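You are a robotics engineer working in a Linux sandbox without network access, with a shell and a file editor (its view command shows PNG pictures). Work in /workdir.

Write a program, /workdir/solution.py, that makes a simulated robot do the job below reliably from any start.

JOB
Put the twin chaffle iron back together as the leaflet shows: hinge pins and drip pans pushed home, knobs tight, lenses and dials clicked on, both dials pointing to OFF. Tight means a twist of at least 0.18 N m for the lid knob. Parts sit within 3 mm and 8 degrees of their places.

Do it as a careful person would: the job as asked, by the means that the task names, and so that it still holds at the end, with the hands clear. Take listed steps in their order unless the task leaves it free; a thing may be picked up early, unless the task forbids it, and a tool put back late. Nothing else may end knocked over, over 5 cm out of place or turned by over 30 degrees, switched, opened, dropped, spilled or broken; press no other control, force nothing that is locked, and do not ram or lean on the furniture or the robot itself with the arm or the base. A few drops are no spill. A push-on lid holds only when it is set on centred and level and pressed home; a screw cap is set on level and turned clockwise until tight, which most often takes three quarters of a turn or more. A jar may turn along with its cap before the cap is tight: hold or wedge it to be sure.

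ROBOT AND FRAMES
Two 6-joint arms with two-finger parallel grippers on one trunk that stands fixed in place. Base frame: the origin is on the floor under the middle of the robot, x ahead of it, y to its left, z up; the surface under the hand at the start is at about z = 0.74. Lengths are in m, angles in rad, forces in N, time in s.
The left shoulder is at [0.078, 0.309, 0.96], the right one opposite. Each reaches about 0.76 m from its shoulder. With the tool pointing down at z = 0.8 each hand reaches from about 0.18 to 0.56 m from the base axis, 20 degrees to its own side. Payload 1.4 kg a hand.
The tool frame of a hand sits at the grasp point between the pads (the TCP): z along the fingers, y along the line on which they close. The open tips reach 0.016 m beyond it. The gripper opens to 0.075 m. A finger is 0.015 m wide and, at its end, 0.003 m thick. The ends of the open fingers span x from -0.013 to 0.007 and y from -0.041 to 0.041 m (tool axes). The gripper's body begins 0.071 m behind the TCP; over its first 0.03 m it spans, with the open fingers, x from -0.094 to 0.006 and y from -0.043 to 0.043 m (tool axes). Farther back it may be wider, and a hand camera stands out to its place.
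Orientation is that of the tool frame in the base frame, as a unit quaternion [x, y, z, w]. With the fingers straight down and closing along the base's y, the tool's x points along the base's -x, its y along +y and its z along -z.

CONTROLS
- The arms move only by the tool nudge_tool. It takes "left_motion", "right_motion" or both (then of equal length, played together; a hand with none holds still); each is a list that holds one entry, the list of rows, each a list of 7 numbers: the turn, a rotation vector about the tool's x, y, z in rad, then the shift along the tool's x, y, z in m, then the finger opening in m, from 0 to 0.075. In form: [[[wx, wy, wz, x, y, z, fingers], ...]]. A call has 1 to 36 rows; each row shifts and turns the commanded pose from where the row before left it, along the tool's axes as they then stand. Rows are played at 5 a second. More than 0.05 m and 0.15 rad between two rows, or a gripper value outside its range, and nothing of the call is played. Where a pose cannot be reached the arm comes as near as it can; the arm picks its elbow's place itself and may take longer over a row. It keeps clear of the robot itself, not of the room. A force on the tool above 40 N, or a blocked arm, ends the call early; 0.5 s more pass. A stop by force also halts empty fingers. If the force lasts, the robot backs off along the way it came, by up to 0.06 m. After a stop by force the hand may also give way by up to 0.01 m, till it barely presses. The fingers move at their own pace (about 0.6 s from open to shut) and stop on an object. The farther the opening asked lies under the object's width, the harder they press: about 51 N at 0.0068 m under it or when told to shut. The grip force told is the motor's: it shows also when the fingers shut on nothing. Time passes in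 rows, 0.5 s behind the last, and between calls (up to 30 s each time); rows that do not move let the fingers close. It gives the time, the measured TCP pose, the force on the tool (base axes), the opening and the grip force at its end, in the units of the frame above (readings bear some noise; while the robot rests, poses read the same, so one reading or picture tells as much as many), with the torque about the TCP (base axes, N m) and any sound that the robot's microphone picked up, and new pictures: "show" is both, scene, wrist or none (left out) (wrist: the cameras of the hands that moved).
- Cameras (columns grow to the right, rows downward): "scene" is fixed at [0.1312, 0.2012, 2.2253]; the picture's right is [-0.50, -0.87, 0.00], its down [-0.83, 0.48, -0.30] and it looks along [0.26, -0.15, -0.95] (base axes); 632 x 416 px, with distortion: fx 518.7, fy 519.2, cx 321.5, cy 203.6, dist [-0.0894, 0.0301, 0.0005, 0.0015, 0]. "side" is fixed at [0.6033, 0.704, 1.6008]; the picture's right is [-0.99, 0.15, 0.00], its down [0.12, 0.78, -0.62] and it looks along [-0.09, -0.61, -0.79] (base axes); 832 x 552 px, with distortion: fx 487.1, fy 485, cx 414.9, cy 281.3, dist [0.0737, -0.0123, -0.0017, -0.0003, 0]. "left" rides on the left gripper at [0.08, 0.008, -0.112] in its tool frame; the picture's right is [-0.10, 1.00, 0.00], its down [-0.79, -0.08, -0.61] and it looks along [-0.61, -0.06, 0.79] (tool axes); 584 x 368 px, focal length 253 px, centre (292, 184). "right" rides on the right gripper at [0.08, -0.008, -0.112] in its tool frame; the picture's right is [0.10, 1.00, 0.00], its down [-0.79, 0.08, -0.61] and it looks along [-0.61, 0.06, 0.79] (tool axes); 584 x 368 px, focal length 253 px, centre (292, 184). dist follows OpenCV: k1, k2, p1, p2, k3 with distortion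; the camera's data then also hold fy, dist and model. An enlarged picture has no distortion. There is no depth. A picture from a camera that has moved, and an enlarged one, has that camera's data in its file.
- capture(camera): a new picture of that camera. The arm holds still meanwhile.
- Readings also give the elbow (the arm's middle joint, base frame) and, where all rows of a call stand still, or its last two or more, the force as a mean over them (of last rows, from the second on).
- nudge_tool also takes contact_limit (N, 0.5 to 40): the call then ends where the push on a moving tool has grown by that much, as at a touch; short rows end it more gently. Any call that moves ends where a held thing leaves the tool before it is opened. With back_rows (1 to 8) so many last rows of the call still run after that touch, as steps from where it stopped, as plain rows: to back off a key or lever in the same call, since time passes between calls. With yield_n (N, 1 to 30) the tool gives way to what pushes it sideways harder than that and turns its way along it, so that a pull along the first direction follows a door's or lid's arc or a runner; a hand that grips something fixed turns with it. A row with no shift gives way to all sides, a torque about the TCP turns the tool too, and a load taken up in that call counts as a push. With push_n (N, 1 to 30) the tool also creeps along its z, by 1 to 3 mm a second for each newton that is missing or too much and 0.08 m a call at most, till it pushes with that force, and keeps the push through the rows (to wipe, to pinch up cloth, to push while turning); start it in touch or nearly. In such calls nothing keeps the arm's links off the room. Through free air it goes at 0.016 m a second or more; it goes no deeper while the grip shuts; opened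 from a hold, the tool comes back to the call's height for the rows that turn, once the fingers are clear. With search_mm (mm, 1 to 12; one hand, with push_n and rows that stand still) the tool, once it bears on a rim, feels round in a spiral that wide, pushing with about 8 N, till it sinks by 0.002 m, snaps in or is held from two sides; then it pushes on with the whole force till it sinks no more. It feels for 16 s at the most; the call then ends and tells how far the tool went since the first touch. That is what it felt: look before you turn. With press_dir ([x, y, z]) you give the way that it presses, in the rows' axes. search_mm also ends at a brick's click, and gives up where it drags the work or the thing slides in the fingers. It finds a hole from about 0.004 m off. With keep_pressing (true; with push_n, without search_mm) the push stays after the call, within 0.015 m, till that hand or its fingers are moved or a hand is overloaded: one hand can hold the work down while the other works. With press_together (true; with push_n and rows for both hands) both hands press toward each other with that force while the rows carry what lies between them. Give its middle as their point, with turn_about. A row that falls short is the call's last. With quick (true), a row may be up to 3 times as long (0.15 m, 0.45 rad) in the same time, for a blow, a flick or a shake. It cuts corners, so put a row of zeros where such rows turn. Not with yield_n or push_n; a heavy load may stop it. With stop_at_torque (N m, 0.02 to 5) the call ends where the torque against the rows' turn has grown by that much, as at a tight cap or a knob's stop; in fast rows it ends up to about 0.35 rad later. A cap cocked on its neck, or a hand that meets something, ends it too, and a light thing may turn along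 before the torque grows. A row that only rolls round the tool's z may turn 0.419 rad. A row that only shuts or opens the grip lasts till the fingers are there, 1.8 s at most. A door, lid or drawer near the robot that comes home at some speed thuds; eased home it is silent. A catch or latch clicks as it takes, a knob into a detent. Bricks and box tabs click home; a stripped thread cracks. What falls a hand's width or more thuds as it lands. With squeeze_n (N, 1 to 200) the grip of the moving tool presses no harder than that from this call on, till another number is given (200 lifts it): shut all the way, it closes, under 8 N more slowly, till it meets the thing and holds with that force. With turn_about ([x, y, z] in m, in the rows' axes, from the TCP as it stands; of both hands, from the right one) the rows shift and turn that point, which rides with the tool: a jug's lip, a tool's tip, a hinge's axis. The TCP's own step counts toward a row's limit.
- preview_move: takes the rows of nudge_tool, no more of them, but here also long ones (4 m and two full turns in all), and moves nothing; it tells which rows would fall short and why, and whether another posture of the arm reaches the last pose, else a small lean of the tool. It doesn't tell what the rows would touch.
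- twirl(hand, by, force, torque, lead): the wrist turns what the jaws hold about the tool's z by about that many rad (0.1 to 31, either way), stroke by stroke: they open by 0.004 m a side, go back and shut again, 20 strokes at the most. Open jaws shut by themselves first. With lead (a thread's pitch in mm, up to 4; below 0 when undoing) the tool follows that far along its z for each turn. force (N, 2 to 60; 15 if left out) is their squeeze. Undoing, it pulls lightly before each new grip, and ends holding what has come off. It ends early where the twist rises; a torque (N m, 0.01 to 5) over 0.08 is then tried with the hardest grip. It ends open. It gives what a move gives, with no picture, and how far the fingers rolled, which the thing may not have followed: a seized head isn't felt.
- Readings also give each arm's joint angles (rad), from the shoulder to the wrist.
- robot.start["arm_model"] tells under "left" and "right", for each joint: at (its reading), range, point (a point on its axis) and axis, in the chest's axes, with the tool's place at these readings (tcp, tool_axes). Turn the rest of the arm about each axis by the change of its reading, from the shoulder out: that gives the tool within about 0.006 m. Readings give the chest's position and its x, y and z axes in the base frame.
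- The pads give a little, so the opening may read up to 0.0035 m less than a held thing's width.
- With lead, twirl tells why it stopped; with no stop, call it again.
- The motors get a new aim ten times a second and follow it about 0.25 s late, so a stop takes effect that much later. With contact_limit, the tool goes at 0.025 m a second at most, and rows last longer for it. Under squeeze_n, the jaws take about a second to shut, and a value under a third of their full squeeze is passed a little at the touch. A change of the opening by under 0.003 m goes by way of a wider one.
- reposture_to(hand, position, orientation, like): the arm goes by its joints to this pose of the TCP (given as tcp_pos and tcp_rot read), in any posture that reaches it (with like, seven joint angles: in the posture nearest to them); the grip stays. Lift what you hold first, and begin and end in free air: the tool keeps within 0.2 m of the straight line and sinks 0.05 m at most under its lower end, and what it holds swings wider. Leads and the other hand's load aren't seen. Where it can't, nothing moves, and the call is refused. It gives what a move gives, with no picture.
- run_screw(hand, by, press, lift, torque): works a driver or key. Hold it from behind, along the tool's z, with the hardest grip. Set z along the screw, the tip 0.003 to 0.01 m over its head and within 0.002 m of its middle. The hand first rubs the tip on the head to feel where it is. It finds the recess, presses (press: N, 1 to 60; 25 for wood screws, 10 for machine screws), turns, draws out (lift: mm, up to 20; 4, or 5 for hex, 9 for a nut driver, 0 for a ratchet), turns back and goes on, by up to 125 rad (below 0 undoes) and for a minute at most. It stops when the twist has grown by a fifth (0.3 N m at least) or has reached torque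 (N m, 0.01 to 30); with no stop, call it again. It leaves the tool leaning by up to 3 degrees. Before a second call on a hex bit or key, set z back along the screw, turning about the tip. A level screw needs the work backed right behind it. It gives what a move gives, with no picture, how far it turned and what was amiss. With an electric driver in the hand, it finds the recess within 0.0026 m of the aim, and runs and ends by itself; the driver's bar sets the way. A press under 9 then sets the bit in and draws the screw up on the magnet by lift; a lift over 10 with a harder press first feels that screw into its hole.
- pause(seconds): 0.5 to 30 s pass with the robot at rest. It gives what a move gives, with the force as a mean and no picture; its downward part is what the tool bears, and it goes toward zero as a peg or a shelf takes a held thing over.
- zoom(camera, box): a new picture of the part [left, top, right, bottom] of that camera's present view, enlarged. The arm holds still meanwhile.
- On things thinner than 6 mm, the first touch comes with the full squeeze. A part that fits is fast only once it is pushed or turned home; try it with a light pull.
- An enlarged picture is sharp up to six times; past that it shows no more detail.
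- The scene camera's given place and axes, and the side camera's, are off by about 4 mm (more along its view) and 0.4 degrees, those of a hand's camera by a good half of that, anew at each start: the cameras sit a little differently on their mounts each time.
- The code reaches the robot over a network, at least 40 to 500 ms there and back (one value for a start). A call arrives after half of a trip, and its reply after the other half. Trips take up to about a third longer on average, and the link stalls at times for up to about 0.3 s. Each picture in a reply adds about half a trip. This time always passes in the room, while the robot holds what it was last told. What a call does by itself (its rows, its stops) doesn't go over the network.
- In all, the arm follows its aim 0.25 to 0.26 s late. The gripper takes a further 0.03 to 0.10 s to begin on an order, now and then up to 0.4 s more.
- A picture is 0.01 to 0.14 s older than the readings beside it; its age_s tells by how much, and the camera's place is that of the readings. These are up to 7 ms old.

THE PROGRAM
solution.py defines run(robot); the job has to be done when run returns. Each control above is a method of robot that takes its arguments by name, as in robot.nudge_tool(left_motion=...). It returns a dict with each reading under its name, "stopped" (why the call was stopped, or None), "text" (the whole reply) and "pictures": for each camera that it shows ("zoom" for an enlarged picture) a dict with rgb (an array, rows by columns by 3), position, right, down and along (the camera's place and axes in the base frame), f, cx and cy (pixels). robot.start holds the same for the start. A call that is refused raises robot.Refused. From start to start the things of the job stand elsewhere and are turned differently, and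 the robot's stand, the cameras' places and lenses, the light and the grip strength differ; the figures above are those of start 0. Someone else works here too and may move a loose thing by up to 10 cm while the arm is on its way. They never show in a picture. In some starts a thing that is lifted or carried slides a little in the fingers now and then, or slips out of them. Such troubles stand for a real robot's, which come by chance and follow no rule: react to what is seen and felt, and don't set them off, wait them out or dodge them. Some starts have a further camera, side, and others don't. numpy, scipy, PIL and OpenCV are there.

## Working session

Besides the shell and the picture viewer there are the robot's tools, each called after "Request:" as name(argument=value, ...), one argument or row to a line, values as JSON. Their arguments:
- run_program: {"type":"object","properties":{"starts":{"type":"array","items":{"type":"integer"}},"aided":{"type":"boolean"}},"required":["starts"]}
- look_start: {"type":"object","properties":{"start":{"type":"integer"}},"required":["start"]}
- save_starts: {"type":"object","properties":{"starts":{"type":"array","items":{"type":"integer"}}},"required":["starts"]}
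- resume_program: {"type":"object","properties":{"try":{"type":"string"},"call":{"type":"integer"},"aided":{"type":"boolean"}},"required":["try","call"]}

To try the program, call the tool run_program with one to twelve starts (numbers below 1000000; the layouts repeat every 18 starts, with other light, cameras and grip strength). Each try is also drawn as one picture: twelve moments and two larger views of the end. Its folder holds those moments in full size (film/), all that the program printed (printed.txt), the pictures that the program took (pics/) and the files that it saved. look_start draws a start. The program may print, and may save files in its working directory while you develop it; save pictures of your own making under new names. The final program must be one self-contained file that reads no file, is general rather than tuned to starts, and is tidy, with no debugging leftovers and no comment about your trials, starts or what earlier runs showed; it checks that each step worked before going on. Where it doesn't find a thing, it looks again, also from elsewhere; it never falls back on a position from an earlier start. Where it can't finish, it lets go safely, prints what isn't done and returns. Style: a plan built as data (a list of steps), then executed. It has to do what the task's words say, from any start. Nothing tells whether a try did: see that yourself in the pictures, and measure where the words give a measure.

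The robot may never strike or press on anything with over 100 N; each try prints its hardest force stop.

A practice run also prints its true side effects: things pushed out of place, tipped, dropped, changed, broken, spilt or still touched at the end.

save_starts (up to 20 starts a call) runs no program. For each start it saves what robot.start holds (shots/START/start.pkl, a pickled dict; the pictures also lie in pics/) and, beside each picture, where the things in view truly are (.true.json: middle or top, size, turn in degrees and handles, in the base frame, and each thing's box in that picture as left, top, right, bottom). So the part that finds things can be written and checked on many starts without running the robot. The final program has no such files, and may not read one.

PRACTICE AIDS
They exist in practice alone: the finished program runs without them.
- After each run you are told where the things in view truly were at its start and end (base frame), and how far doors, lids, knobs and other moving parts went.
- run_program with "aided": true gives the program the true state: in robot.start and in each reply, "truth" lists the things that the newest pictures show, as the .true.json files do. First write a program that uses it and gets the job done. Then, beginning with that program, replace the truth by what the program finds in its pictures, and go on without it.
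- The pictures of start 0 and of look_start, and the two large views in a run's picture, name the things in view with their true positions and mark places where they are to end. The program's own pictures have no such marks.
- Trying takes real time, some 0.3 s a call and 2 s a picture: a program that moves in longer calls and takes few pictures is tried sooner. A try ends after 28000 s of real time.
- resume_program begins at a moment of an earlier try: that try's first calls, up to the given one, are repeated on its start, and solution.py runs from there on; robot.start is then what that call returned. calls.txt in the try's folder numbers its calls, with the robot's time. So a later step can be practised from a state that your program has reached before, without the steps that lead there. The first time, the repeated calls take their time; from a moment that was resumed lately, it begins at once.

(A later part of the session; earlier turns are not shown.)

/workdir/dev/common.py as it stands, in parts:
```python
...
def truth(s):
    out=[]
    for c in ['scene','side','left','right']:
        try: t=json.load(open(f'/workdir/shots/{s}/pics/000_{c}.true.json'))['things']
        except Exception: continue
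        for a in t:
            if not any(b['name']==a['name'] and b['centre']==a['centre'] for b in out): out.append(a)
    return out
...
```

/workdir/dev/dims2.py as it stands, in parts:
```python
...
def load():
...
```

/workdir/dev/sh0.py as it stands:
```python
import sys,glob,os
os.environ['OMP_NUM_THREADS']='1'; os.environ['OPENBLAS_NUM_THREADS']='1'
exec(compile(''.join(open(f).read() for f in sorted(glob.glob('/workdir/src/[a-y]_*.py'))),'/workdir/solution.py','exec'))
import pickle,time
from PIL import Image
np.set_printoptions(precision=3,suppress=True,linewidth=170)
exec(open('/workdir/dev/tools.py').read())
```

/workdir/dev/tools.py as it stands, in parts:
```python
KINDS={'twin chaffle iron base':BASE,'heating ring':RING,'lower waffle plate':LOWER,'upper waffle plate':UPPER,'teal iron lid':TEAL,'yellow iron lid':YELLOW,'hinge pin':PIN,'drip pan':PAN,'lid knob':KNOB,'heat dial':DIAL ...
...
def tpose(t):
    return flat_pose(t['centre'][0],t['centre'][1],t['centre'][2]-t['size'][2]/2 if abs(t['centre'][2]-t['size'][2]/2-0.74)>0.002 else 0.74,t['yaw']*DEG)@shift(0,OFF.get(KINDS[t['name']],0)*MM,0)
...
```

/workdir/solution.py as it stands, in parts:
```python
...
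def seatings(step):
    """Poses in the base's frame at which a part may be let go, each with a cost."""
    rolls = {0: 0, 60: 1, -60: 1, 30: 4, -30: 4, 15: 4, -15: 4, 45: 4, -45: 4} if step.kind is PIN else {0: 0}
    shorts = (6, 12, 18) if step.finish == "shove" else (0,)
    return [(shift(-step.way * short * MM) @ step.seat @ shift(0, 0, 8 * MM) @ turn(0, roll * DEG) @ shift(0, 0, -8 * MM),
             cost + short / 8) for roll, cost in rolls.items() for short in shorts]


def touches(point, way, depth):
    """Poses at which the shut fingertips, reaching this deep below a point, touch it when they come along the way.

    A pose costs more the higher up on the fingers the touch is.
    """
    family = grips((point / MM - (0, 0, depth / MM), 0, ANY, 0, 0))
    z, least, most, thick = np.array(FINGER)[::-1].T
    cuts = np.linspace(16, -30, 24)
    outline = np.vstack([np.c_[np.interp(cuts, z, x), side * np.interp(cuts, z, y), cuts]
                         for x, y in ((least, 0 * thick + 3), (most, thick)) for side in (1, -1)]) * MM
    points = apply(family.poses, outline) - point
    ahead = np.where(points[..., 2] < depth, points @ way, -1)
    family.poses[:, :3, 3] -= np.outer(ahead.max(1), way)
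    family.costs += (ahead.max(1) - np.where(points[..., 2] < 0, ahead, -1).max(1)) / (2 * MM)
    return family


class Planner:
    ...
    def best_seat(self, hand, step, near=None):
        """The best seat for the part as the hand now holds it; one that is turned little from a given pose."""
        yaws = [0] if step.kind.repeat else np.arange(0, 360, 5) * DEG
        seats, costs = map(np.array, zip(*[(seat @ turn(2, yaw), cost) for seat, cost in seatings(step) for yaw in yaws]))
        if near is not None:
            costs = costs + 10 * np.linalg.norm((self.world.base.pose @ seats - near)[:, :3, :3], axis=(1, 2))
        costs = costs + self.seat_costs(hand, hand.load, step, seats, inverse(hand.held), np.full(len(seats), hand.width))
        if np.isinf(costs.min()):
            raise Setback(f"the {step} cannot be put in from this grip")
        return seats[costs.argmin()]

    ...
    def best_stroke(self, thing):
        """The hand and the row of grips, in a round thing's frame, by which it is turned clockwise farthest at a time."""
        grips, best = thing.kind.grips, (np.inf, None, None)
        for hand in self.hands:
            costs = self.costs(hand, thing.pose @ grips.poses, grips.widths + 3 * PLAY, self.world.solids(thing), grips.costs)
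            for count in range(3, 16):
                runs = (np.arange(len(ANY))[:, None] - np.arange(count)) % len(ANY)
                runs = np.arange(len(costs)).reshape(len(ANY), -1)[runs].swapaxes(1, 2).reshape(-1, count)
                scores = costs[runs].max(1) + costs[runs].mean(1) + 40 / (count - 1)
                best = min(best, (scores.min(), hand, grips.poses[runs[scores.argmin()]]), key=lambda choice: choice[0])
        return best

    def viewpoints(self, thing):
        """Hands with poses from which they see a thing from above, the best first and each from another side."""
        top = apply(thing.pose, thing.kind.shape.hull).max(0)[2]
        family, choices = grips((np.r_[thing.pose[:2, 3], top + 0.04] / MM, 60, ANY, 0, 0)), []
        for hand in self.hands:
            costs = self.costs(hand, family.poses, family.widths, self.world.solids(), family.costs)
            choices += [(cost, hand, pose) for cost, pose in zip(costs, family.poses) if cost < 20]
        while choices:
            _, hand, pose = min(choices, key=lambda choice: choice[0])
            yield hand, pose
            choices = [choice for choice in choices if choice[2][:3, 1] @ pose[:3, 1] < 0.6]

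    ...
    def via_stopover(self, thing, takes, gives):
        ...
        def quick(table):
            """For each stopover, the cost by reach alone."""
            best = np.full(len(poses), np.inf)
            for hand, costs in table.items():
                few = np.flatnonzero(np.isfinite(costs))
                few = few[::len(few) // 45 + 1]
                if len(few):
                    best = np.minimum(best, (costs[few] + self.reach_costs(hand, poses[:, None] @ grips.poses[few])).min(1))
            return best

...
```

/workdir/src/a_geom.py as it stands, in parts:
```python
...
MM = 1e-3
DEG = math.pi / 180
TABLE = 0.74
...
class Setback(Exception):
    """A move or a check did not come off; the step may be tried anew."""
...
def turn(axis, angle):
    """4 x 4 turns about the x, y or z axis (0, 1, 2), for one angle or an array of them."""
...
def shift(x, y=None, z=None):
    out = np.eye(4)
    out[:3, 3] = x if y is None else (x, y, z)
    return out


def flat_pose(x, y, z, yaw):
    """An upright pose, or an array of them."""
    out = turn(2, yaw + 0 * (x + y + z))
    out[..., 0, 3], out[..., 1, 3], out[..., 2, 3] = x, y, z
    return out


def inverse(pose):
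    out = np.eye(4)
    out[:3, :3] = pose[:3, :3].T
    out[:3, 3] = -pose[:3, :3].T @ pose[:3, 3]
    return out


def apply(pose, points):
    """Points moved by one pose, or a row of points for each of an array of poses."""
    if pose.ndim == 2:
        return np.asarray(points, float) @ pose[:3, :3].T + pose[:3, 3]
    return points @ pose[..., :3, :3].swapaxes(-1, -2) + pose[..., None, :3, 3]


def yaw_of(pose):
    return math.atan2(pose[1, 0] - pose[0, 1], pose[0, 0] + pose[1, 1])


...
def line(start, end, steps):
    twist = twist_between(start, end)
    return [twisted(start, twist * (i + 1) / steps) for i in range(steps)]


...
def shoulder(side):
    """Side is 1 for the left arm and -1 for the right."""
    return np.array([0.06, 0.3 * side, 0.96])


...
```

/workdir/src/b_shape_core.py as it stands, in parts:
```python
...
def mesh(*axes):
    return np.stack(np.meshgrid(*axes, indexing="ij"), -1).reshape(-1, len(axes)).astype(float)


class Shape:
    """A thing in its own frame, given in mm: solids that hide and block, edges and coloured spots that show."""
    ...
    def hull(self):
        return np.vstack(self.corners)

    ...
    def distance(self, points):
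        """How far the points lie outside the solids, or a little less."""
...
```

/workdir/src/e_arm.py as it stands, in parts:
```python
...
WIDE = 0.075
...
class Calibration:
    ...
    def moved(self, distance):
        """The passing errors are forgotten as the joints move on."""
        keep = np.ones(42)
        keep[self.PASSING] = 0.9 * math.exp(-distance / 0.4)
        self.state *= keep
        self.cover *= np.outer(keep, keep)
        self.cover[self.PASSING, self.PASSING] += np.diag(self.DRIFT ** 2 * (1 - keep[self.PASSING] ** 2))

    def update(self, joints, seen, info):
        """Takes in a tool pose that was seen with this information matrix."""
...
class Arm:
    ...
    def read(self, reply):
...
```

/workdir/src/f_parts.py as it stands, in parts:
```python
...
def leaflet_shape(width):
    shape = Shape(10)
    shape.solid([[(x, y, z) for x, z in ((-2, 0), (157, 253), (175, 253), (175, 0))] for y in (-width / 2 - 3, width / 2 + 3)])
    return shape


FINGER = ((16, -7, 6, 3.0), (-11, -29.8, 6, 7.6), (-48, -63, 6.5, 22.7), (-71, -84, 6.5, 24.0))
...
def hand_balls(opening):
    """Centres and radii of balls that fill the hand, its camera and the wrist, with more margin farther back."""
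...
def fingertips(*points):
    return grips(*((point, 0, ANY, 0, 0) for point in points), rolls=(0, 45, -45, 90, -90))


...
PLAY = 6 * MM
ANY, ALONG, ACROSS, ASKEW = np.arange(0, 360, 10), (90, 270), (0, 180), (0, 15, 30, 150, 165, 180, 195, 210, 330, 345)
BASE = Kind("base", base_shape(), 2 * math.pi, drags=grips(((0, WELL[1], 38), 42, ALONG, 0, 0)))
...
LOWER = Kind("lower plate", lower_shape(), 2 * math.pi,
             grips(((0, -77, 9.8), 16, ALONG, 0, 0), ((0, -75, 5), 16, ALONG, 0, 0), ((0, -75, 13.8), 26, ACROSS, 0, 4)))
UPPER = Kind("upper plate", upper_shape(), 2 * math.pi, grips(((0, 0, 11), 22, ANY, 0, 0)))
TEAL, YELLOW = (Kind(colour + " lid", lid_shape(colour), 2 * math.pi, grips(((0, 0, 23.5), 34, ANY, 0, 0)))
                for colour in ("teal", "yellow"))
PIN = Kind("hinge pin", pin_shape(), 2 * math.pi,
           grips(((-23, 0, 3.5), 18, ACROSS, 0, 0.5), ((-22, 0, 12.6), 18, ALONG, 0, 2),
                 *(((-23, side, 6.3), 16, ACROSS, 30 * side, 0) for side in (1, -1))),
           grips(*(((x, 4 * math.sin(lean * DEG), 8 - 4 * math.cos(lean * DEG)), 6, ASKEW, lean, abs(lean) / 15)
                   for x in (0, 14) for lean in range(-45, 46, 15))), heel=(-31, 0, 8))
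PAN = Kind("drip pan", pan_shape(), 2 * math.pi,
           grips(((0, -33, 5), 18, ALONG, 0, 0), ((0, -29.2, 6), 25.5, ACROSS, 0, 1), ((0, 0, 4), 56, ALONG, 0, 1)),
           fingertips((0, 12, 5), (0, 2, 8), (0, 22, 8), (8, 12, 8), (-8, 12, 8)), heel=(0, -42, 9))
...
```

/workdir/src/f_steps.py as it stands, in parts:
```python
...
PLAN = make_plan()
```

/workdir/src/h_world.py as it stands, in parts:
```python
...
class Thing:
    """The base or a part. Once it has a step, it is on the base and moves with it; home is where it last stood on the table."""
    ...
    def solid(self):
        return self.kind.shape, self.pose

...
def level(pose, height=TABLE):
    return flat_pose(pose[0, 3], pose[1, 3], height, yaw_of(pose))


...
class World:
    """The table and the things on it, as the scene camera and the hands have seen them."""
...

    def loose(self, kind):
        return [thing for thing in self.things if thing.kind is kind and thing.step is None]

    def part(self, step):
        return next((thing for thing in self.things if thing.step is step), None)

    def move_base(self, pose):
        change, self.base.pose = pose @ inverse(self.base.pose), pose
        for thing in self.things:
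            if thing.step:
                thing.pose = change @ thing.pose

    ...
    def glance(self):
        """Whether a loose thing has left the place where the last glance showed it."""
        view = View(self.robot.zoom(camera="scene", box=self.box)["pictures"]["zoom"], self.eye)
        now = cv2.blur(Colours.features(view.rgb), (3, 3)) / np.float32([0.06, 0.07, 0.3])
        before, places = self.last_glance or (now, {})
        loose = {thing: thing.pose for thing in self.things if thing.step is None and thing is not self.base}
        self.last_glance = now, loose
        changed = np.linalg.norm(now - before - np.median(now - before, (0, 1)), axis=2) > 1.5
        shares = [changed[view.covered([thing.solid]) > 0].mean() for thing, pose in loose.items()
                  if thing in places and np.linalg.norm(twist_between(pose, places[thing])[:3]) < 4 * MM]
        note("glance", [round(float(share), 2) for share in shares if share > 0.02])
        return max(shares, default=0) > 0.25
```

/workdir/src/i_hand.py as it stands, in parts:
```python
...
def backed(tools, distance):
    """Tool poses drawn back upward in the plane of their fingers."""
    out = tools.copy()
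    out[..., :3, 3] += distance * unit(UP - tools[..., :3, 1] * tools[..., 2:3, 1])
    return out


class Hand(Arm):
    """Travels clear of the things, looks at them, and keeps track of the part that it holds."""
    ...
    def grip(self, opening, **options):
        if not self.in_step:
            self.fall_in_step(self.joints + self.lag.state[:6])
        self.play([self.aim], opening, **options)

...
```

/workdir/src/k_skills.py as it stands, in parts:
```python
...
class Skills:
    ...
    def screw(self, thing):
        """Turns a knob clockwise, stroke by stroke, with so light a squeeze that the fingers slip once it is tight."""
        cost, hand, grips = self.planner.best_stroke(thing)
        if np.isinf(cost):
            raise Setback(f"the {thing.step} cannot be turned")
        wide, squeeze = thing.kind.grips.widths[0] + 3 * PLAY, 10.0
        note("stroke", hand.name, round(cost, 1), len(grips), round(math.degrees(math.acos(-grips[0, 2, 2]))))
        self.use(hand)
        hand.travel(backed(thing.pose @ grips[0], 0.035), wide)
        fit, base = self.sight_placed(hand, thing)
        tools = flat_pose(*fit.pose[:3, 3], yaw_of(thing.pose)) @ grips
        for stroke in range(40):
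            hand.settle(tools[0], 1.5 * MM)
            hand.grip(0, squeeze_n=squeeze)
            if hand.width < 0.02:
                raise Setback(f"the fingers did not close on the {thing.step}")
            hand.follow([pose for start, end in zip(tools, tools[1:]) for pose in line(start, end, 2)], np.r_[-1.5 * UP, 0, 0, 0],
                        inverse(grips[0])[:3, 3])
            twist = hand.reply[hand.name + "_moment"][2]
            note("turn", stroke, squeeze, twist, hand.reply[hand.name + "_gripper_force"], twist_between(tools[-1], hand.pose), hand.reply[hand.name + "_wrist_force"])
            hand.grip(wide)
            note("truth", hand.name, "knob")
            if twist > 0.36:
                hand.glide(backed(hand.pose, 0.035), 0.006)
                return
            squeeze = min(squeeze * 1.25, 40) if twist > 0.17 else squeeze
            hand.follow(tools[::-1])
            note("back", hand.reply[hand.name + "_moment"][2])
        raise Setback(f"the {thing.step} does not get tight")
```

```bash
cd /workdir; cat > dev/ed.py <<'E'
def sub(f, a, b, n=1):
    f = '/workdir/src/' + f
    s = open(f).read(); assert s.count(a) >= 1, (f, a); open(f, 'w').write(s.replace(a, b) if n == 0 else s.replace(a, b, n))
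def between(f, a, b, new):
    f = '/workdir/src/' + f
    s = open(f).read(); i = s.index(a); j = s.index(b, i) if b else len(s); open(f, 'w').write(s[:i] + new + s[j:])
E
cat > src/j_planner.py <<'E'


# ---------------------------------------------------------------- choosing hands, grips and stopovers

@dataclass
class Move:
    """A hand takes a thing by one of its grips, or drags, to the stopover or, with none, to its seat."""
    cost: float
    hand: Hand
    thing: Thing
    grip: int
    stopover: np.ndarray = None
    dragged: bool = False


def cheapest(moves):
    return min((move for move in moves if np.isfinite(move.cost)), key=lambda move: move.cost, default=None)


def sample(costs, below, most):
    """The ranks of so many costs at most, picked evenly from those below a bound."""
    ranks = np.flatnonzero(costs < below)
    return ranks[np.random.default_rng(0).permutation(len(ranks))[:most]]


def swept(shape, *poses):
    """The solid that a shape fills on a straight way through these poses."""
    zone = Shape(1)
    zone.solid(np.vstack([apply(pose, shape.hull) for pose in poses]) / MM)
    return zone, np.eye(4)


def seatings(step):
    """Poses in the base's frame at which a part may be let go, each with a cost."""
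    rolls = {0: 0, 60: 1, -60: 1, 30: 4, -30: 4, 15: 4, -15: 4, 45: 4, -45: 4} if step.kind is PIN else {0: 0}
    shorts = (6, 12, 18) if step.finish == "shove" else (0,)
    return [(shift(-step.way * short * MM) @ step.seat @ shift(0, 0, 8 * MM) @ turn(0, roll * DEG) @ shift(0, 0, -8 * MM),
             cost + short / 8) for roll, cost in rolls.items() for short in shorts]


def touches(point, way, depth):
    """Poses at which the shut fingertips, reaching this deep below a point, touch it when they come along the way.

    A pose costs more the higher up on the fingers the touch is.
    """
    family = fingertips(point / MM - (0, 0, depth / MM))
    z, least, most, thick = np.array(FINGER)[::-1].T
    cuts = np.linspace(16, -30, 24)
    outline = np.vstack([np.c_[np.interp(cuts, z, x), side * np.interp(cuts, z, y), cuts]
                         for x, y in ((least, 0 * thick + 3), (most, thick)) for side in (1, -1)]) * MM
    points = apply(family.poses, outline) - point
    ahead = np.where(points[..., 2] < depth, points @ way, -1)
    family.poses[:, :3, 3] -= np.outer(ahead.max(1), way)
    family.costs += (ahead.max(1) - np.where(points[..., 2] < 0, ahead, -1).max(1)) / (2 * MM)
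    return family


class Planner:
    """Rates tool poses by costs, which are infinite for those that cannot be taken, and picks the cheapest."""

    def __init__(self, world, hands):
        self.world, self.hands, self.shunned = world, hands, []

    def reach_costs(self, hand, tools):
        """The cost for being near a joint's end or like a pose at which something went wrong."""
        room = np.minimum(hand.calibration.room(tools), hand.calibration.room(backed(tools, 0.02)) + 0.03)
        costs = np.where(room > 0.02, (0.14 / np.maximum(room, 0.02)) ** 2, np.inf)
        for pose in self.shunned:
            costs += 4 * (np.linalg.norm(tools[..., :2, 3] - pose[:2, 3], axis=-1) < 0.04) \
                * (np.linalg.norm(tools[..., :3, :3] - pose[:3, :3], axis=(-2, -1)) < 0.5)
        return costs

    def gap_costs(self, tools, openings, solids, costs):
        """Adds the cost for being near the table or these solids."""
        costs = costs + np.zeros(len(tools))
        for opening in np.unique(openings):
            pick = np.flatnonzero(np.isfinite(costs) & (openings == opening))
            gaps = self.world.gaps(tools[pick], hand_balls(min(opening, WIDE)), solids, 5 * MM) / MM
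            costs[pick] += np.where(gaps > -1.5, np.interp(gaps, (-1.5, 0.3, 1, 2, 5), (60, 8, 2.5, 1, 0)), np.inf)
        return costs

    def costs(self, hand, tools, openings, solids, costs=0.0):
        return self.gap_costs(tools, openings, solids, costs + self.reach_costs(hand, tools))

    def take_costs(self, hand, thing, pose, costs=0.0, zones=()):
        grips = thing.kind.grips
        return self.costs(hand, pose @ grips.poses, grips.openings, [*self.world.solids(thing), *zones], costs + grips.costs)

    def best_take(self, thing):
        return cheapest(Move(costs.min(), hand, thing, costs.argmin())
                        for hand in self.hands for costs in [self.take_costs(hand, thing, thing.pose)])

    # ---- seats

    def seat_costs(self, hand, step, seats, grips, widths, solids):
        """Costs of putting a part on each of these seats with the grip of the same rank, over the whole way in."""
        base = self.world.base.pose
        entries = step.seat[:3, 3] - step.way * (step.entry + 4) * MM
        starts = seats.copy()
        starts[:, :3, 3] += np.outer((entries - seats[:, :3, 3]) @ step.way, step.way)
        costs = 0.5 * self.costs(hand, base @ starts @ grips, widths, solids)
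        return self.costs(hand, base @ seats @ grips, widths + PLAY, solids, costs)

    def best_seat_costs(self, hand, step, solids):
        """For each grip of a step's part, the cost of its best way into the seat."""
        grips = step.kind.grips
        costs = np.min([cost + self.seat_costs(hand, step, np.tile(seat, (len(grips.poses), 1, 1)), grips.poses, grips.widths, solids)
                        for seat, cost in seatings(step)], axis=0)
        return costs if step.kind.repeat else np.tile(costs.reshape(len(ANY), -1).min(0), len(ANY))

    def best_seat(self, hand, step, near=None):
        """The best seat for the part as the hand now holds it; one that is turned little from a given pose."""
        yaws = [0] if step.kind.repeat else np.arange(0, 360, 5) * DEG
        seats, costs = map(np.array, zip(*[(seat @ turn(2, yaw), cost) for seat, cost in seatings(step) for yaw in yaws]))
        if near is not None:
            costs = costs + 10 * np.linalg.norm((self.world.base.pose @ seats - near)[:, :3, :3], axis=(1, 2))
        costs = costs + self.seat_costs(hand, step, seats, inverse(hand.held), np.full(len(seats), hand.width),
                                        self.world.solids(hand.load))
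        if np.isinf(costs.min()):
            raise Setback(f"the {step} cannot be put in from this grip")
        return seats[costs.argmin()]

    def best_push(self, thing, point, way, distance, depth):
        """The hand and its first pose for pushing a thing at this point by this distance along the way."""
        family, best = touches(point, way, depth), []
        for hand in self.hands:
            costs = family.costs
            for along in (-8 * MM, distance / 2, distance + 3 * MM):
                costs = self.costs(hand, shift(along * way) @ family.poses, family.widths, self.world.solids(thing), costs)
            best.append(Move(costs.min(), hand, thing, costs.argmin()))
        best = cheapest(best)
        if best is None:
            raise Setback(f"the {thing.step} cannot be pushed")
        note("push", best.hand.name, round(best.cost, 1), round(distance / MM, 1))
        return best.hand, family.poses[best.grip]

    def best_stroke(self, thing):
        """The hand and the row of grips, in a round thing's frame, by which it is turned clockwise farthest at a time."""
        grips, best = thing.kind.grips, []
        for hand in self.hands:
            costs = self.costs(hand, thing.pose @ grips.poses, grips.widths + 4 * PLAY, self.world.solids(thing), grips.costs)
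            for count in range(3, 16):
                runs = (np.arange(len(ANY))[:, None] - np.arange(count)) % len(ANY)
                runs = np.arange(len(costs)).reshape(len(ANY), -1)[runs].swapaxes(1, 2).reshape(-1, count)
                scores = costs[runs].max(1) + costs[runs].mean(1) + 40 / (count - 1)
                best.append(Move(scores.min(), hand, thing, runs[scores.argmin()]))
        best = cheapest(best)
        if best is None:
            raise Setback(f"the {thing.step} cannot be turned")
        note("stroke", best.hand.name, round(best.cost, 1), len(best.grip))
        return best.hand, grips.poses[best.grip]

    def viewpoints(self, thing):
        """Hands with poses from which they see a thing from above, the best first and each from another side."""
        top = apply(thing.pose, thing.kind.shape.hull).max(0)[2]
        family, choices = grips((np.r_[thing.pose[:2, 3], top + 0.04] / MM, 60, ANY, 0, 0)), []
        for hand in self.hands:
            costs = self.costs(hand, family.poses, family.widths, self.world.solids(), family.costs)
            choices += [(cost, hand, pose) for cost, pose in zip(costs, family.poses) if cost < 20]
        while choices:
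            _, hand, pose = min(choices, key=lambda choice: choice[0])
            yield hand, pose
            choices = [choice for choice in choices if choice[2][:3, 1] @ pose[:3, 1] < 0.6]

    # ---- moves over the table

    def lane(self, step):
        """The room that a part and the hand need before the seat."""
        base = self.world.base.pose
        return swept(step.kind.shape, base @ step.seat, base @ shift(-step.way * (step.entry + 50) * MM) @ step.seat)

    def stopovers(self, thing, zones):
        """Poses on the table where the thing would stand well clear of the edge, of these zones and of all else."""
        x, y, yaw = mesh(np.arange(0.2, 0.66, 0.02), np.arange(-0.6, 0.61, 0.025), np.arange(0, 360, 20) * DEG).T
        poses = flat_pose(x, y, TABLE, yaw)[::1 if thing.kind.repeat else 18]
        corners = thing.kind.shape.hull[:, :2]
        corners = np.vstack([corners[ConvexHull(corners).vertices], [0, 0]])
        free = np.zeros((500, 800), np.uint8)
        cv2.fillConvexPoly(free, ((self.world.top + (0, 0.8)) / (2 * MM))[:, ::-1].astype(np.int32), 1)
        for shape, pose in (*self.world.solids(thing), *zones, *(self.lane(step) for step in PLAN if step.kind is PAN)):
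            cv2.fillConvexPoly(free, cv2.convexHull(((apply(pose, shape.hull)[:, 1::-1] + (0.8, 0)) / (2 * MM)).astype(np.int32)), 0)
        room = cv2.distanceTransform(free, cv2.DIST_L2, 3) * 2 * MM
        outline = np.vstack([corners, 0.5 * (corners + np.roll(corners, 1, 0)), 0.5 * corners])
        cells = ((apply(poses, np.c_[outline, np.zeros(len(outline))])[..., :2] + (0, 0.8)) / (2 * MM)).astype(int)
        return poses[sample(-room[cells[..., 0], cells[..., 1]].min(1), -0.02, 700)]

    def via_stopover(self, thing, takes, gives, zones=()):
        """Good first carries to a stopover, given each hand's costs for taking and for seating by each grip."""
        poses, grips = self.stopovers(thing, zones), thing.kind.grips

        def quick(table):
            """For each stopover, the cost by reach alone."""
            best = np.full(len(poses), np.inf)
            for hand, costs in table.items():
                few = sample(costs, min(costs.min() + 10, 1e3), 30)
                best = np.minimum(best, (costs[few] + self.reach_costs(hand, poses[:, None] @ grips.poses[few])).min(1, initial=np.inf))
            return best

        way = 6 * np.linalg.norm(poses[:, :3, 3] - thing.pose[:3, 3], axis=1)
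        bounds, moves = quick(takes) + np.minimum(quick(gives), 50 + 50 * poses[:, 0, 3]) + way, []
        for i in np.argsort(bounds)[:40]:
            if np.isinf(bounds[i]) or sum(move.cost < 50 for move in moves) > 8:
                break
            onward = min(self.take_costs(hand, thing, poses[i], costs, zones).min() for hand, costs in gives.items())
            for hand, costs in takes.items():
                costs = self.take_costs(hand, thing, poses[i], costs - grips.costs)
                moves.append(Move(8 + costs.min() + min(onward, 50 + 50 * poses[i, 0, 3]) + way[i], hand, thing, costs.argmin(), poses[i]))
        return moves

    def best_aside(self, thing, zones):
        """The carry that takes a thing to the table outside these zones, or None."""
        takes = {hand: self.take_costs(hand, thing, thing.pose) for hand in self.hands}
        return cheapest(self.via_stopover(thing, takes, dict.fromkeys(self.hands, 0 * thing.kind.grips.costs), zones))

    def drags(self, thing):
        """Ways to slide a thing over free table to where it is easier to grip."""
        drags, solids, moves = thing.kind.drags, self.world.solids(thing), []
        starts = {hand: self.costs(hand, thing.pose @ drags.poses, drags.openings, self.world.solids(), drags.costs) for hand in self.hands}
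        rim = thing.kind.shape.hull * (1, 1, 0) + (0, 0, 8 * MM)
        for length, angle in mesh((0.06, 0.09, 0.12), np.arange(0, 360, 20) * DEG):
            path = np.array(line(thing.pose, shift(length * math.cos(angle), length * math.sin(angle), 0) @ thing.pose, 6))
            if self.world.gaps(path, np.c_[rim, np.zeros(len(rim))], solids).min() < 6 * MM:
                continue
            onward = min(30, *(self.take_costs(hand, thing, path[-1]).min() for hand in self.hands))
            for hand, costs in starts.items():
                few = np.argsort(costs)[:25]
                costs = costs[few] + 60 * abs(np.linalg.norm(path[-1, :2, 3] - shoulder(hand.side)[:2]) - 0.45)
                for pose in path[[2, 5]]:
                    costs = self.costs(hand, pose @ drags.poses[few], drags.widths[few], solids, costs)
                moves.append(Move(15 + costs.min() + onward, hand, thing, few[costs.argmin()], path[-1], True))
        return moves

    def best_move(self, step, things):
        """The next move that brings one of the things toward the step's seat, or None if none can be moved."""
        seat, moves = (self.world.base.pose @ step.seat)[:3, 3], []
        gives = {hand: self.best_seat_costs(hand, step, self.world.solids(*things)) for hand in self.hands}
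        takes = {thing: {hand: self.take_costs(hand, thing, thing.pose) for hand in self.hands} for thing in things}
        for thing, hand in itertools.product(things, self.hands):
            costs = takes[thing][hand] + gives[hand] + 10 * np.linalg.norm(thing.pose[:3, 3] - seat)
            moves.append(Move(costs.min(), hand, thing, costs.argmin()))
        if all(move.cost > 16 for move in moves):
            for move in [move for thing in things for move in self.via_stopover(thing, takes[thing], gives)]:
                move.cost += 10 * np.linalg.norm(move.stopover[:3, 3] - seat)
                moves.append(move)
        if step.kind.drags and all(move.cost > 35 for move in moves):
            moves += [move for thing in things if thing.step is None for move in self.drags(thing)]
        return cheapest(moves)

    # ---- where the base stands

    def seat_trouble(self, step):
        """A function that gives the cost of a step's best way in if the base were slid by a given shift."""
        base, grips = self.world.base.pose, step.kind.grips
        solids = [self.world.base.solid, *((done.kind.shape, base @ done.seat) for done in PLAN[:PLAN.index(step)])]
        seats, costs = map(np.array, zip(*seatings(step)))
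        tools = ((base @ seats)[:, None] @ grips.poses).reshape(-1, 4, 4)
        costs = self.gap_costs(tools, np.tile(grips.widths + PLAY, len(seats)), solids, (costs[:, None] + grips.costs).ravel())
        few = sample(costs, costs.min() + 6, 250)
        back = shift(-base[:3, :3] @ step.way * step.entry * MM)
        return lambda slide: min((costs[few] + self.reach_costs(hand, slide @ tools[few])
                                  + 0.5 * self.reach_costs(hand, slide @ back @ tools[few])).min() for hand in self.hands)

    def take_trouble(self, thing):
        """A function that gives the cost of getting hold of a thing if the base, with its lids on, were slid by a given shift."""
        base, choices = self.world.base.pose, []
        iron = [self.world.base.solid, *((step.kind.shape, base @ step.seat) for step in PLAN if step.kind in (TEAL, YELLOW))]
        for family, extra in ((thing.kind.grips, 0), (thing.kind.drags, 8)):
            if family:
                tools = thing.pose @ family.poses
                costs = np.min([self.reach_costs(hand, tools) for hand in self.hands], axis=0) + family.costs + extra
                few = sample(costs, 40, 400)
                costs = self.gap_costs(tools[few], family.openings[few], self.world.fixed, costs[few])
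                best = sample(costs, 40, 120)
                choices.append((tools[few][best], family.openings[few][best], costs[best]))
        tools, openings, costs = map(np.concatenate, zip(*choices))
        return lambda slide: self.gap_costs(tools, openings, [(shape, slide @ pose) for shape, pose in iron], costs).min(initial=np.inf)

    def best_slide(self, steps):
        """The drag of the base after which the seats of these steps and all parts are best in reach; None if it may stay."""
        base, drags = self.world.base, BASE.drags
        troubles = {step: self.seat_trouble(step) for step in steps}
        troubles.update({thing: self.take_trouble(thing) for thing in self.world.loose()})
        now = {key: np.clip(trouble(np.eye(4)) - 6, 0, 100) for key, trouble in troubles.items()}
        note("trouble", [(key.kind.name, round(float(value))) for key, value in now.items() if value > 0.5])
        hindrance = {thing: 5 + getattr(self.best_take(thing), "cost", np.inf) for thing in self.world.loose()}
        choices, best = [], Move(sum(now.values()), None, base, 0)
        for slide in [shift(x, y, 0) for x, y in mesh(np.arange(-0.16, 0.05, 0.02), np.arange(-0.24, 0.25, 0.02))]:
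            in_way = self.world.within(swept(BASE.shape, base.pose, slide @ base.pose))
            cost = 10 + 30 * np.linalg.norm(slide[:3, 3]) + sum(hindrance[thing] for thing in in_way)
            if cost < best.cost and all(BASE.shape.distance(apply(inverse(slide @ base.pose) @ pose, np.linspace(*shape.hull[[0, 4]], 20))).min()
                                        > 0.02 for shape, pose in self.world.fixed):
                choices.append((cost, slide, in_way))
        for cost, slide, in_way in sorted(choices, key=lambda choice: choice[0]):
            for key in sorted(now, key=now.get, reverse=True):
                if cost < best.cost and key not in in_way:
                    cost += np.clip(troubles[key](slide) - 6, 0, 100)
            for hand in self.hands if cost < best.cost else ():
                costs = sum(self.reach_costs(hand, pose @ drags.poses) for pose in (base.pose, slide @ base.pose)) + drags.costs
                best = cheapest([best, Move(cost + costs.min(), hand, base, costs.argmin(), slide @ base.pose, True)])
        return best if best.hand else None
E
cd dev; python3 - <<'E'
from ed import *
between('h_world.py','    def loose(self','    def part(self','''    def loose(self, kind=None):
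        return [thing for thing in self.things if thing.step is None and thing is not self.base and kind in (None, thing.kind)]

    def within(self, zone):
        """The loose things that are in this solid or next to it."""
        shape, pose = zone
        return [thing for thing in self.loose() if shape.distance(apply(inverse(pose) @ thing.pose, thing.kind.shape.hull)).min() < 0.014]

''')
sub('h_world.py','loose = {thing: thing.pose for thing in self.things if thing.step is None and thing is not self.base}','loose = {thing: thing.pose for thing in self.loose()}')
E
cat > p1.py <<'E'
from sh0 import *
from common import truth
class FakeRobot: pass
def note(*a):
    if a[0]=='trouble': print('   ',a[1])
import sh0; sh0.note=note
def setup(s):
    R=FakeRobot(); R.start=pickle.load(open(f'/workdir/shots/{s}/start.pkl','rb'))
    W=World(None); T=truth(s)
    W.things=[Thing(KINDS[t['name']],level(tpose(t))) for t in T]; W.base=W.things[0]
    f=f'/tmp/w{s+18}.pkl'
    if os.path.exists(f):
        L,top,lp=pickle.load(open(f,'rb')); K={k.name:k for k in KINDS.values()}
        off=W.base.pose@inverse(L[0][1])
        W.things=[Thing(K[n],off@p) for n,p in L]; W.base=W.things[0]; W.top=top+off[:2,3]; W.fixed=[(leaflet_shape(420),off@lp)]
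    else:
        P=np.array([t.pose[:2,3] for t in W.things]); x0=P[:,0].min()-0.035; W.top=np.array([(x0,-0.6),(x0+0.7,-0.6),(x0+0.7,0.6),(x0,0.6)]); W.fixed=[(leaflet_shape(420),flat_pose(x0+0.5,W.base.pose[1,3],TABLE,0))]
    return W,[Hand(R,n,W) for n in ('left','right')]
def describe(g):
    return '%d'%round(math.degrees(math.acos(-g[2,2])))
if __name__=='__main__':
  for s in map(int,sys.argv[1:]):
    W,H=setup(s); P=Planner(W,H); out=[]; t0=time.time()
    for k,st in enumerate(PLAN):
        if k==2:
            for _ in range(6):
                m=P.best_slide(PLAN[2:])
                if m is None: break
                zone=swept(BASE.shape,W.base.pose,m.stopover); way=W.within(zone)
                out.append(f"SLIDE{((m.stopover-W.base.pose)[:2,3]*1e3).round().astype(int).tolist()}/{m.cost:.0f}{[t.kind.name.split()[-1] for t in way]}")
                for t in way:
                    a=P.best_aside(t,[zone])
                    if a is None: out.append('NOASIDE')
                    else: t.pose=a.stopover; out.append('%.0f'%a.cost)
                if not way: W.move_base(m.stopover)
            out.append('t=%.0f'%(time.time()-t0))
        o=st.kind.name.split()[-1 if st.kind not in (LOWER,UPPER) else 0][:4]+':'
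        th=W.loose(st.kind)
        if not th: continue
        for hop in range(4):
            m=P.best_move(st,th)
            if m is None: o+='NONE'+str([(t.pose[:2,3].round(2).tolist(),round(yaw_of(t.pose)/DEG)) for t in th]); m=Move(0,H[0],th[0],0); break
            o+=f"{'D' if m.dragged else ''}{m.hand.name[0]}{describe((st.kind.drags if m.dragged else st.kind.grips).poses[m.grip])}/{m.cost:.0f}"
            if m.stopover is None: break
            o+='>'; m.thing.pose=m.stopover
        m.thing.pose=W.base.pose@st.seat; m.thing.step=st
        try:
            if st.finish=='shove':
                way=W.base.pose[:3,:3]@st.way; m.thing.pose=shift(-0.012*way)@m.thing.pose
                P.best_push(m.thing,apply(m.thing.pose,np.array(st.kind.heel)*MM),way,0.012,0.005); m.thing.pose=W.base.pose@st.seat
            if st.finish=='screw': o+='s%d'%len(P.best_stroke(m.thing)[1])
        except Setback as e: o+='FAIL'
        out.append(o)
    print(s,' '.join(out),'t=%.0f'%(time.time()-t0),flush=True)
E
(python3 p1.py 0 1 2 3 4 5 6 7 8 > /tmp/pa.txt 2>&1 &); python3 p1.py 9 10 11 12 13 14 15 16 17 > /tmp/pb.txt 2>&1; sleep 20; cat /tmp/pa.txt /tmp/pb.txt
```

```text
Still running in the background as job /tmp/bash_jobs.1000/d0899b5bad2f (pid 5647).
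```

```bash
cat /tmp/pa.txt /tmp/pb.txt
```

```text
    [('hinge pin', 100)]
    [('hinge pin', 100)]
    [('hinge pin', 9)]
0 ring:l40/5 ring:r40/4 SLIDE[-20, -40]/26['plate'] 8 SLIDE[-20, -40]/21[] t=37 lowe:r20/8 lowe:l25/16>l40/8 uppe:l30/4 uppe:r20/4 lid:l35/5 lid:r25/4 pin:l25/10 pin:Dl57/188>l50/20>r35/7 knob:l30/3s13 knob:r25/2s15 lens:r0/3 lens:r40/4 dial:l40/2 dial:r0/2 pan:l40/8 pan:r35/7 t=73
    []
1 ring:l40/4 ring:r40/6 t=12 lowe:l35/3 lowe:r30/3 uppe:l45/5 uppe:r35/5 lid:l50/5 lid:r55/17>r35/3 pin:l30/10 pin:r25/19>r45/9 knob:l45/4s10 knob:r35/3s11 lens:r40/3 lens:l40/5 dial:l40/2 dial:r0/2 pan:l50/14>l35/3 pan:r50/16>r20/3 t=44
    []
2 ring:r40/4 ring:r40/5 t=13 lowe:r30/4 lowe:l20/17>l45/9 uppe:r35/6 uppe:l15/14>l50/6 lid:l35/4 lid:r35/4 pin:l40/7 pin:r50/10 knob:r35/3s12 knob:r35/5s15 lens:r0/2 lens:r0/3 dial:r40/3 dial:r0/2 pan:r30/8 pan:l45/16>l25/5 t=46
    []
3 ring:l40/3 ring:l45/7 t=13 lowe:r20/5 lowe:l5/19>r45/10 uppe:l25/5 uppe:r50/8 lid:l45/14>l45/5 lid:r45/15>r55/6 pin:l30/3 pin:r0/19>l45/8 knob:l25/2s15 knob:l50/4s5 lens:r40/3 lens:r40/5 dial:r0/1 dial:r50/8 pan:l50/10 pan:r30/18>r40/7 t=44
    [('lower plate', 1)]
4 ring:r45/5 ring:l40/4 t=13 lowe:r15/17>r50/9 lowe:l40/4 uppe:r15/13>r45/5 uppe:l45/8 lid:l25/25>l55/17 lid:r30/4 pin:r15/17>r40/6 pin:l50/10 knob:r45/4s7 knob:r20/2s15 lens:l40/5 lens:r40/4 dial:r0/77>r0/77>r0/77>r0/77> dial:l0/2 pan:l45/6 pan:r50/8 t=113
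    [('hinge pin', 100)]
5 ring:l40/5 ring:r40/5 t=13 lowe:l30/4 lowe:r20/6 uppe:l30/5 uppe:r30/4 lid:l35/5 lid:r45/4 pin:l30/10 pin:NONE[([0.7, 0.04], 94)] knob:l35/3s12 knob:r30/4s12 lens:l40/3 lens:l40/4 dial:l0/1 dial:r0/3 pan:r30/5 pan:l50/18>l35/5 t=38
    []
6 ring:l40/4 ring:r40/7 t=12 lowe:l30/3 lowe:r5/3 uppe:l40/5 uppe:r25/5 lid:l30/4 lid:r25/4 pin:l20/9 pin:r30/9 knob:l35/2s13 knob:r25/3s15 lens:r0/3 lens:r40/5 dial:l0/2 dial:l50/4 pan:l35/7 pan:r40/13>r20/3 t=39
    [('drip pan', 5), ('hinge pin', 9)]
7 ring:r40/4 ring:r0/4 t=12 lowe:l25/4 lowe:r5/3 uppe:l40/5 uppe:r25/4 lid:l40/3 lid:r25/4 pin:r25/16 pin:Dl51/63>l40/20>r45/9 knob:r30/2s12 knob:r25/3s15 lens:r0/3 lens:r0/3 dial:l40/3 dial:r0/2 pan:r45/7 pan:NONE[([0.8, 0.2], 169)] t=49
    []
8 ring:r15/7 ring:r15/6 t=11 lowe:r5/5 lowe:l20/6 uppe:r20/5 uppe:l40/6 lid:l55/6 lid:r25/4 pin:r20/16>r25/5 pin:r40/10 knob:r20/4s15 knob:r50/6s15 lens:r0/3 lens:r15/5 dial:r30/4 dial:l10/3 pan:l40/3 pan:r15/6 t=41
    [('hinge pin', 7), ('hinge pin', 40), ('drip pan', 3)]
    [('hinge pin', 7), ('hinge pin', 40), ('drip pan', 3)]
    [('hinge pin', 9), ('drip pan', 3)]
9 ring:l40/5 ring:r40/4 SLIDE[0, 100]/31['plate'] 9 SLIDE[0, 100]/26[] t=37 lowe:l0/3 lowe:r35/4 uppe:l20/3 uppe:r40/7 lid:l25/3 lid:r35/5 pin:r45/22>l35/8 pin:l55/15 knob:l25/3s15 lens:l0/4 dial:l40/3 pan:l50/14>l20/3 pan:Dr50/24>r30/8 t=68
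    [('hinge pin', 100)]
    [('hinge pin', 100)]
    [('drip pan', 3)]
10 ring:r40/5 ring:r0/5 SLIDE[-60, 40]/26['pin', 'knob'] 11 9 SLIDE[-60, 40]/15[] t=44 lowe:l10/3 lowe:r0/3 uppe:l25/4 uppe:r15/4 lid:l25/4 lid:r50/12 pin:l50/6 pin:r50/5 knob:r25/2s14 lens:r0/4 dial:l0/1 pan:r40/16>r0/6 pan:Dl40/20>l40/16>l20/7 t=76
    [('hinge pin', 2)]
11 ring:l40/5 ring:r40/5 t=11 lowe:l30/3 lowe:r10/3 uppe:l30/5 uppe:r30/5 lid:l40/4 lid:r40/5 pin:l40/8 pin:r50/10 knob:l30/2s12 lens:l0/3 dial:l0/3 pan:l45/7 pan:r35/7 t=30
    [('drip pan', 4), ('hinge pin', 3)]
12 ring:l40/4 ring:r40/5 t=11 lowe:r30/5 lowe:l25/16>l40/8 uppe:l30/4 uppe:r25/4 lid:l35/13>l40/4 lid:r55/14>r35/4 pin:l35/8 pin:Dr45/22>r15/12 knob:l30/4s12 lens:l0/2 dial:l0/1 pan:r30/6 pan:Dl50/29>l45/15>r35/4 t=48
    [('hinge pin', 100), ('hinge pin', 100), ('drip pan', 3)]
    [('hinge pin', 100), ('hinge pin', 100), ('drip pan', 3)]
    [('hinge pin', 100), ('hinge pin', 4), ('drip pan', 3)]
13 ring:l40/4 ring:l40/4 SLIDE[-20, -200]/129['plate'] 10 SLIDE[-20, -200]/124[] t=45 lowe:l30/5 lowe:r0/4 uppe:r25/4 uppe:l50/13 lid:l45/7 lid:r25/2 pin:Dl50/27>l40/17>l45/6 pin:NONE[([0.77, 0.39], -89)] knob:r25/2s14 lens:l40/6 dial:l0/2 pan:l40/15>l20/4 pan:Dr45/24>r40/14>r10/4 t=97
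    [('hinge pin', 100), ('drip pan', 4)]
    [('drip pan', 4)]
14 ring:r0/4 ring:r40/6 SLIDE[-40, -20]/19[] t=28 lowe:r0/3 lowe:l15/17>r30/8 uppe:r15/4 uppe:l15/14>r50/6 lid:l55/6 lid:r35/13>r35/4 pin:l40/4 pin:r45/20>r45/8 knob:r15/2s15 lens:r40/4 dial:r0/3 pan:r50/16>r5/4 pan:Dr55/29>r35/17>r25/6 t=63
    [('hinge pin', 100)]
    [('hinge pin', 100)]
    [('hinge pin', 10)]
15 ring:l40/5 ring:r40/5 SLIDE[-60, 0]/27['dial'] 9 SLIDE[-60, 0]/22[] t=38 lowe:l0/3 lowe:r0/3 uppe:l15/4 uppe:r20/4 lid:l55/14>l25/3 lid:r35/4 pin:r50/20>l45/7 pin:Dr52/35>r45/4 knob:l20/2s15 lens:l0/2 dial:l0/2 pan:l40/14>l10/5 pan:r40/15>r0/5 t=79
    []
16 ring:l40/5 ring:r40/4 t=10 lowe:l30/3 lowe:r30/3 uppe:l40/5 uppe:r30/5 lid:l45/4 lid:r30/4 pin:l40/6 pin:r40/7 knob:l30/2s12 lens:r40/3 dial:l0/3 pan:r30/5 pan:l40/10 t=28
    [('hinge pin', 100), ('drip pan', 3)]
    [('hinge pin', 100), ('drip pan', 3)]
    [('drip pan', 2), ('drip pan', 2), ('drip pan', 3)]
17 ring:r40/4 ring:r40/5 SLIDE[-160, 0]/28['pin'] 12 SLIDE[-160, 0]/22[] t=36 lowe:r0/4 lowe:l30/14>l15/5 uppe:l15/4 uppe:r15/4 lid:l20/4 lid:r35/4 pin:r30/6 pin:r50/6 knob:l20/2s15 lens:r0/4 dial:l50/13>l0/2 pan:r40/18>r5/8 pan:Dl50/24>l35/17>l0/8 t=68
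```

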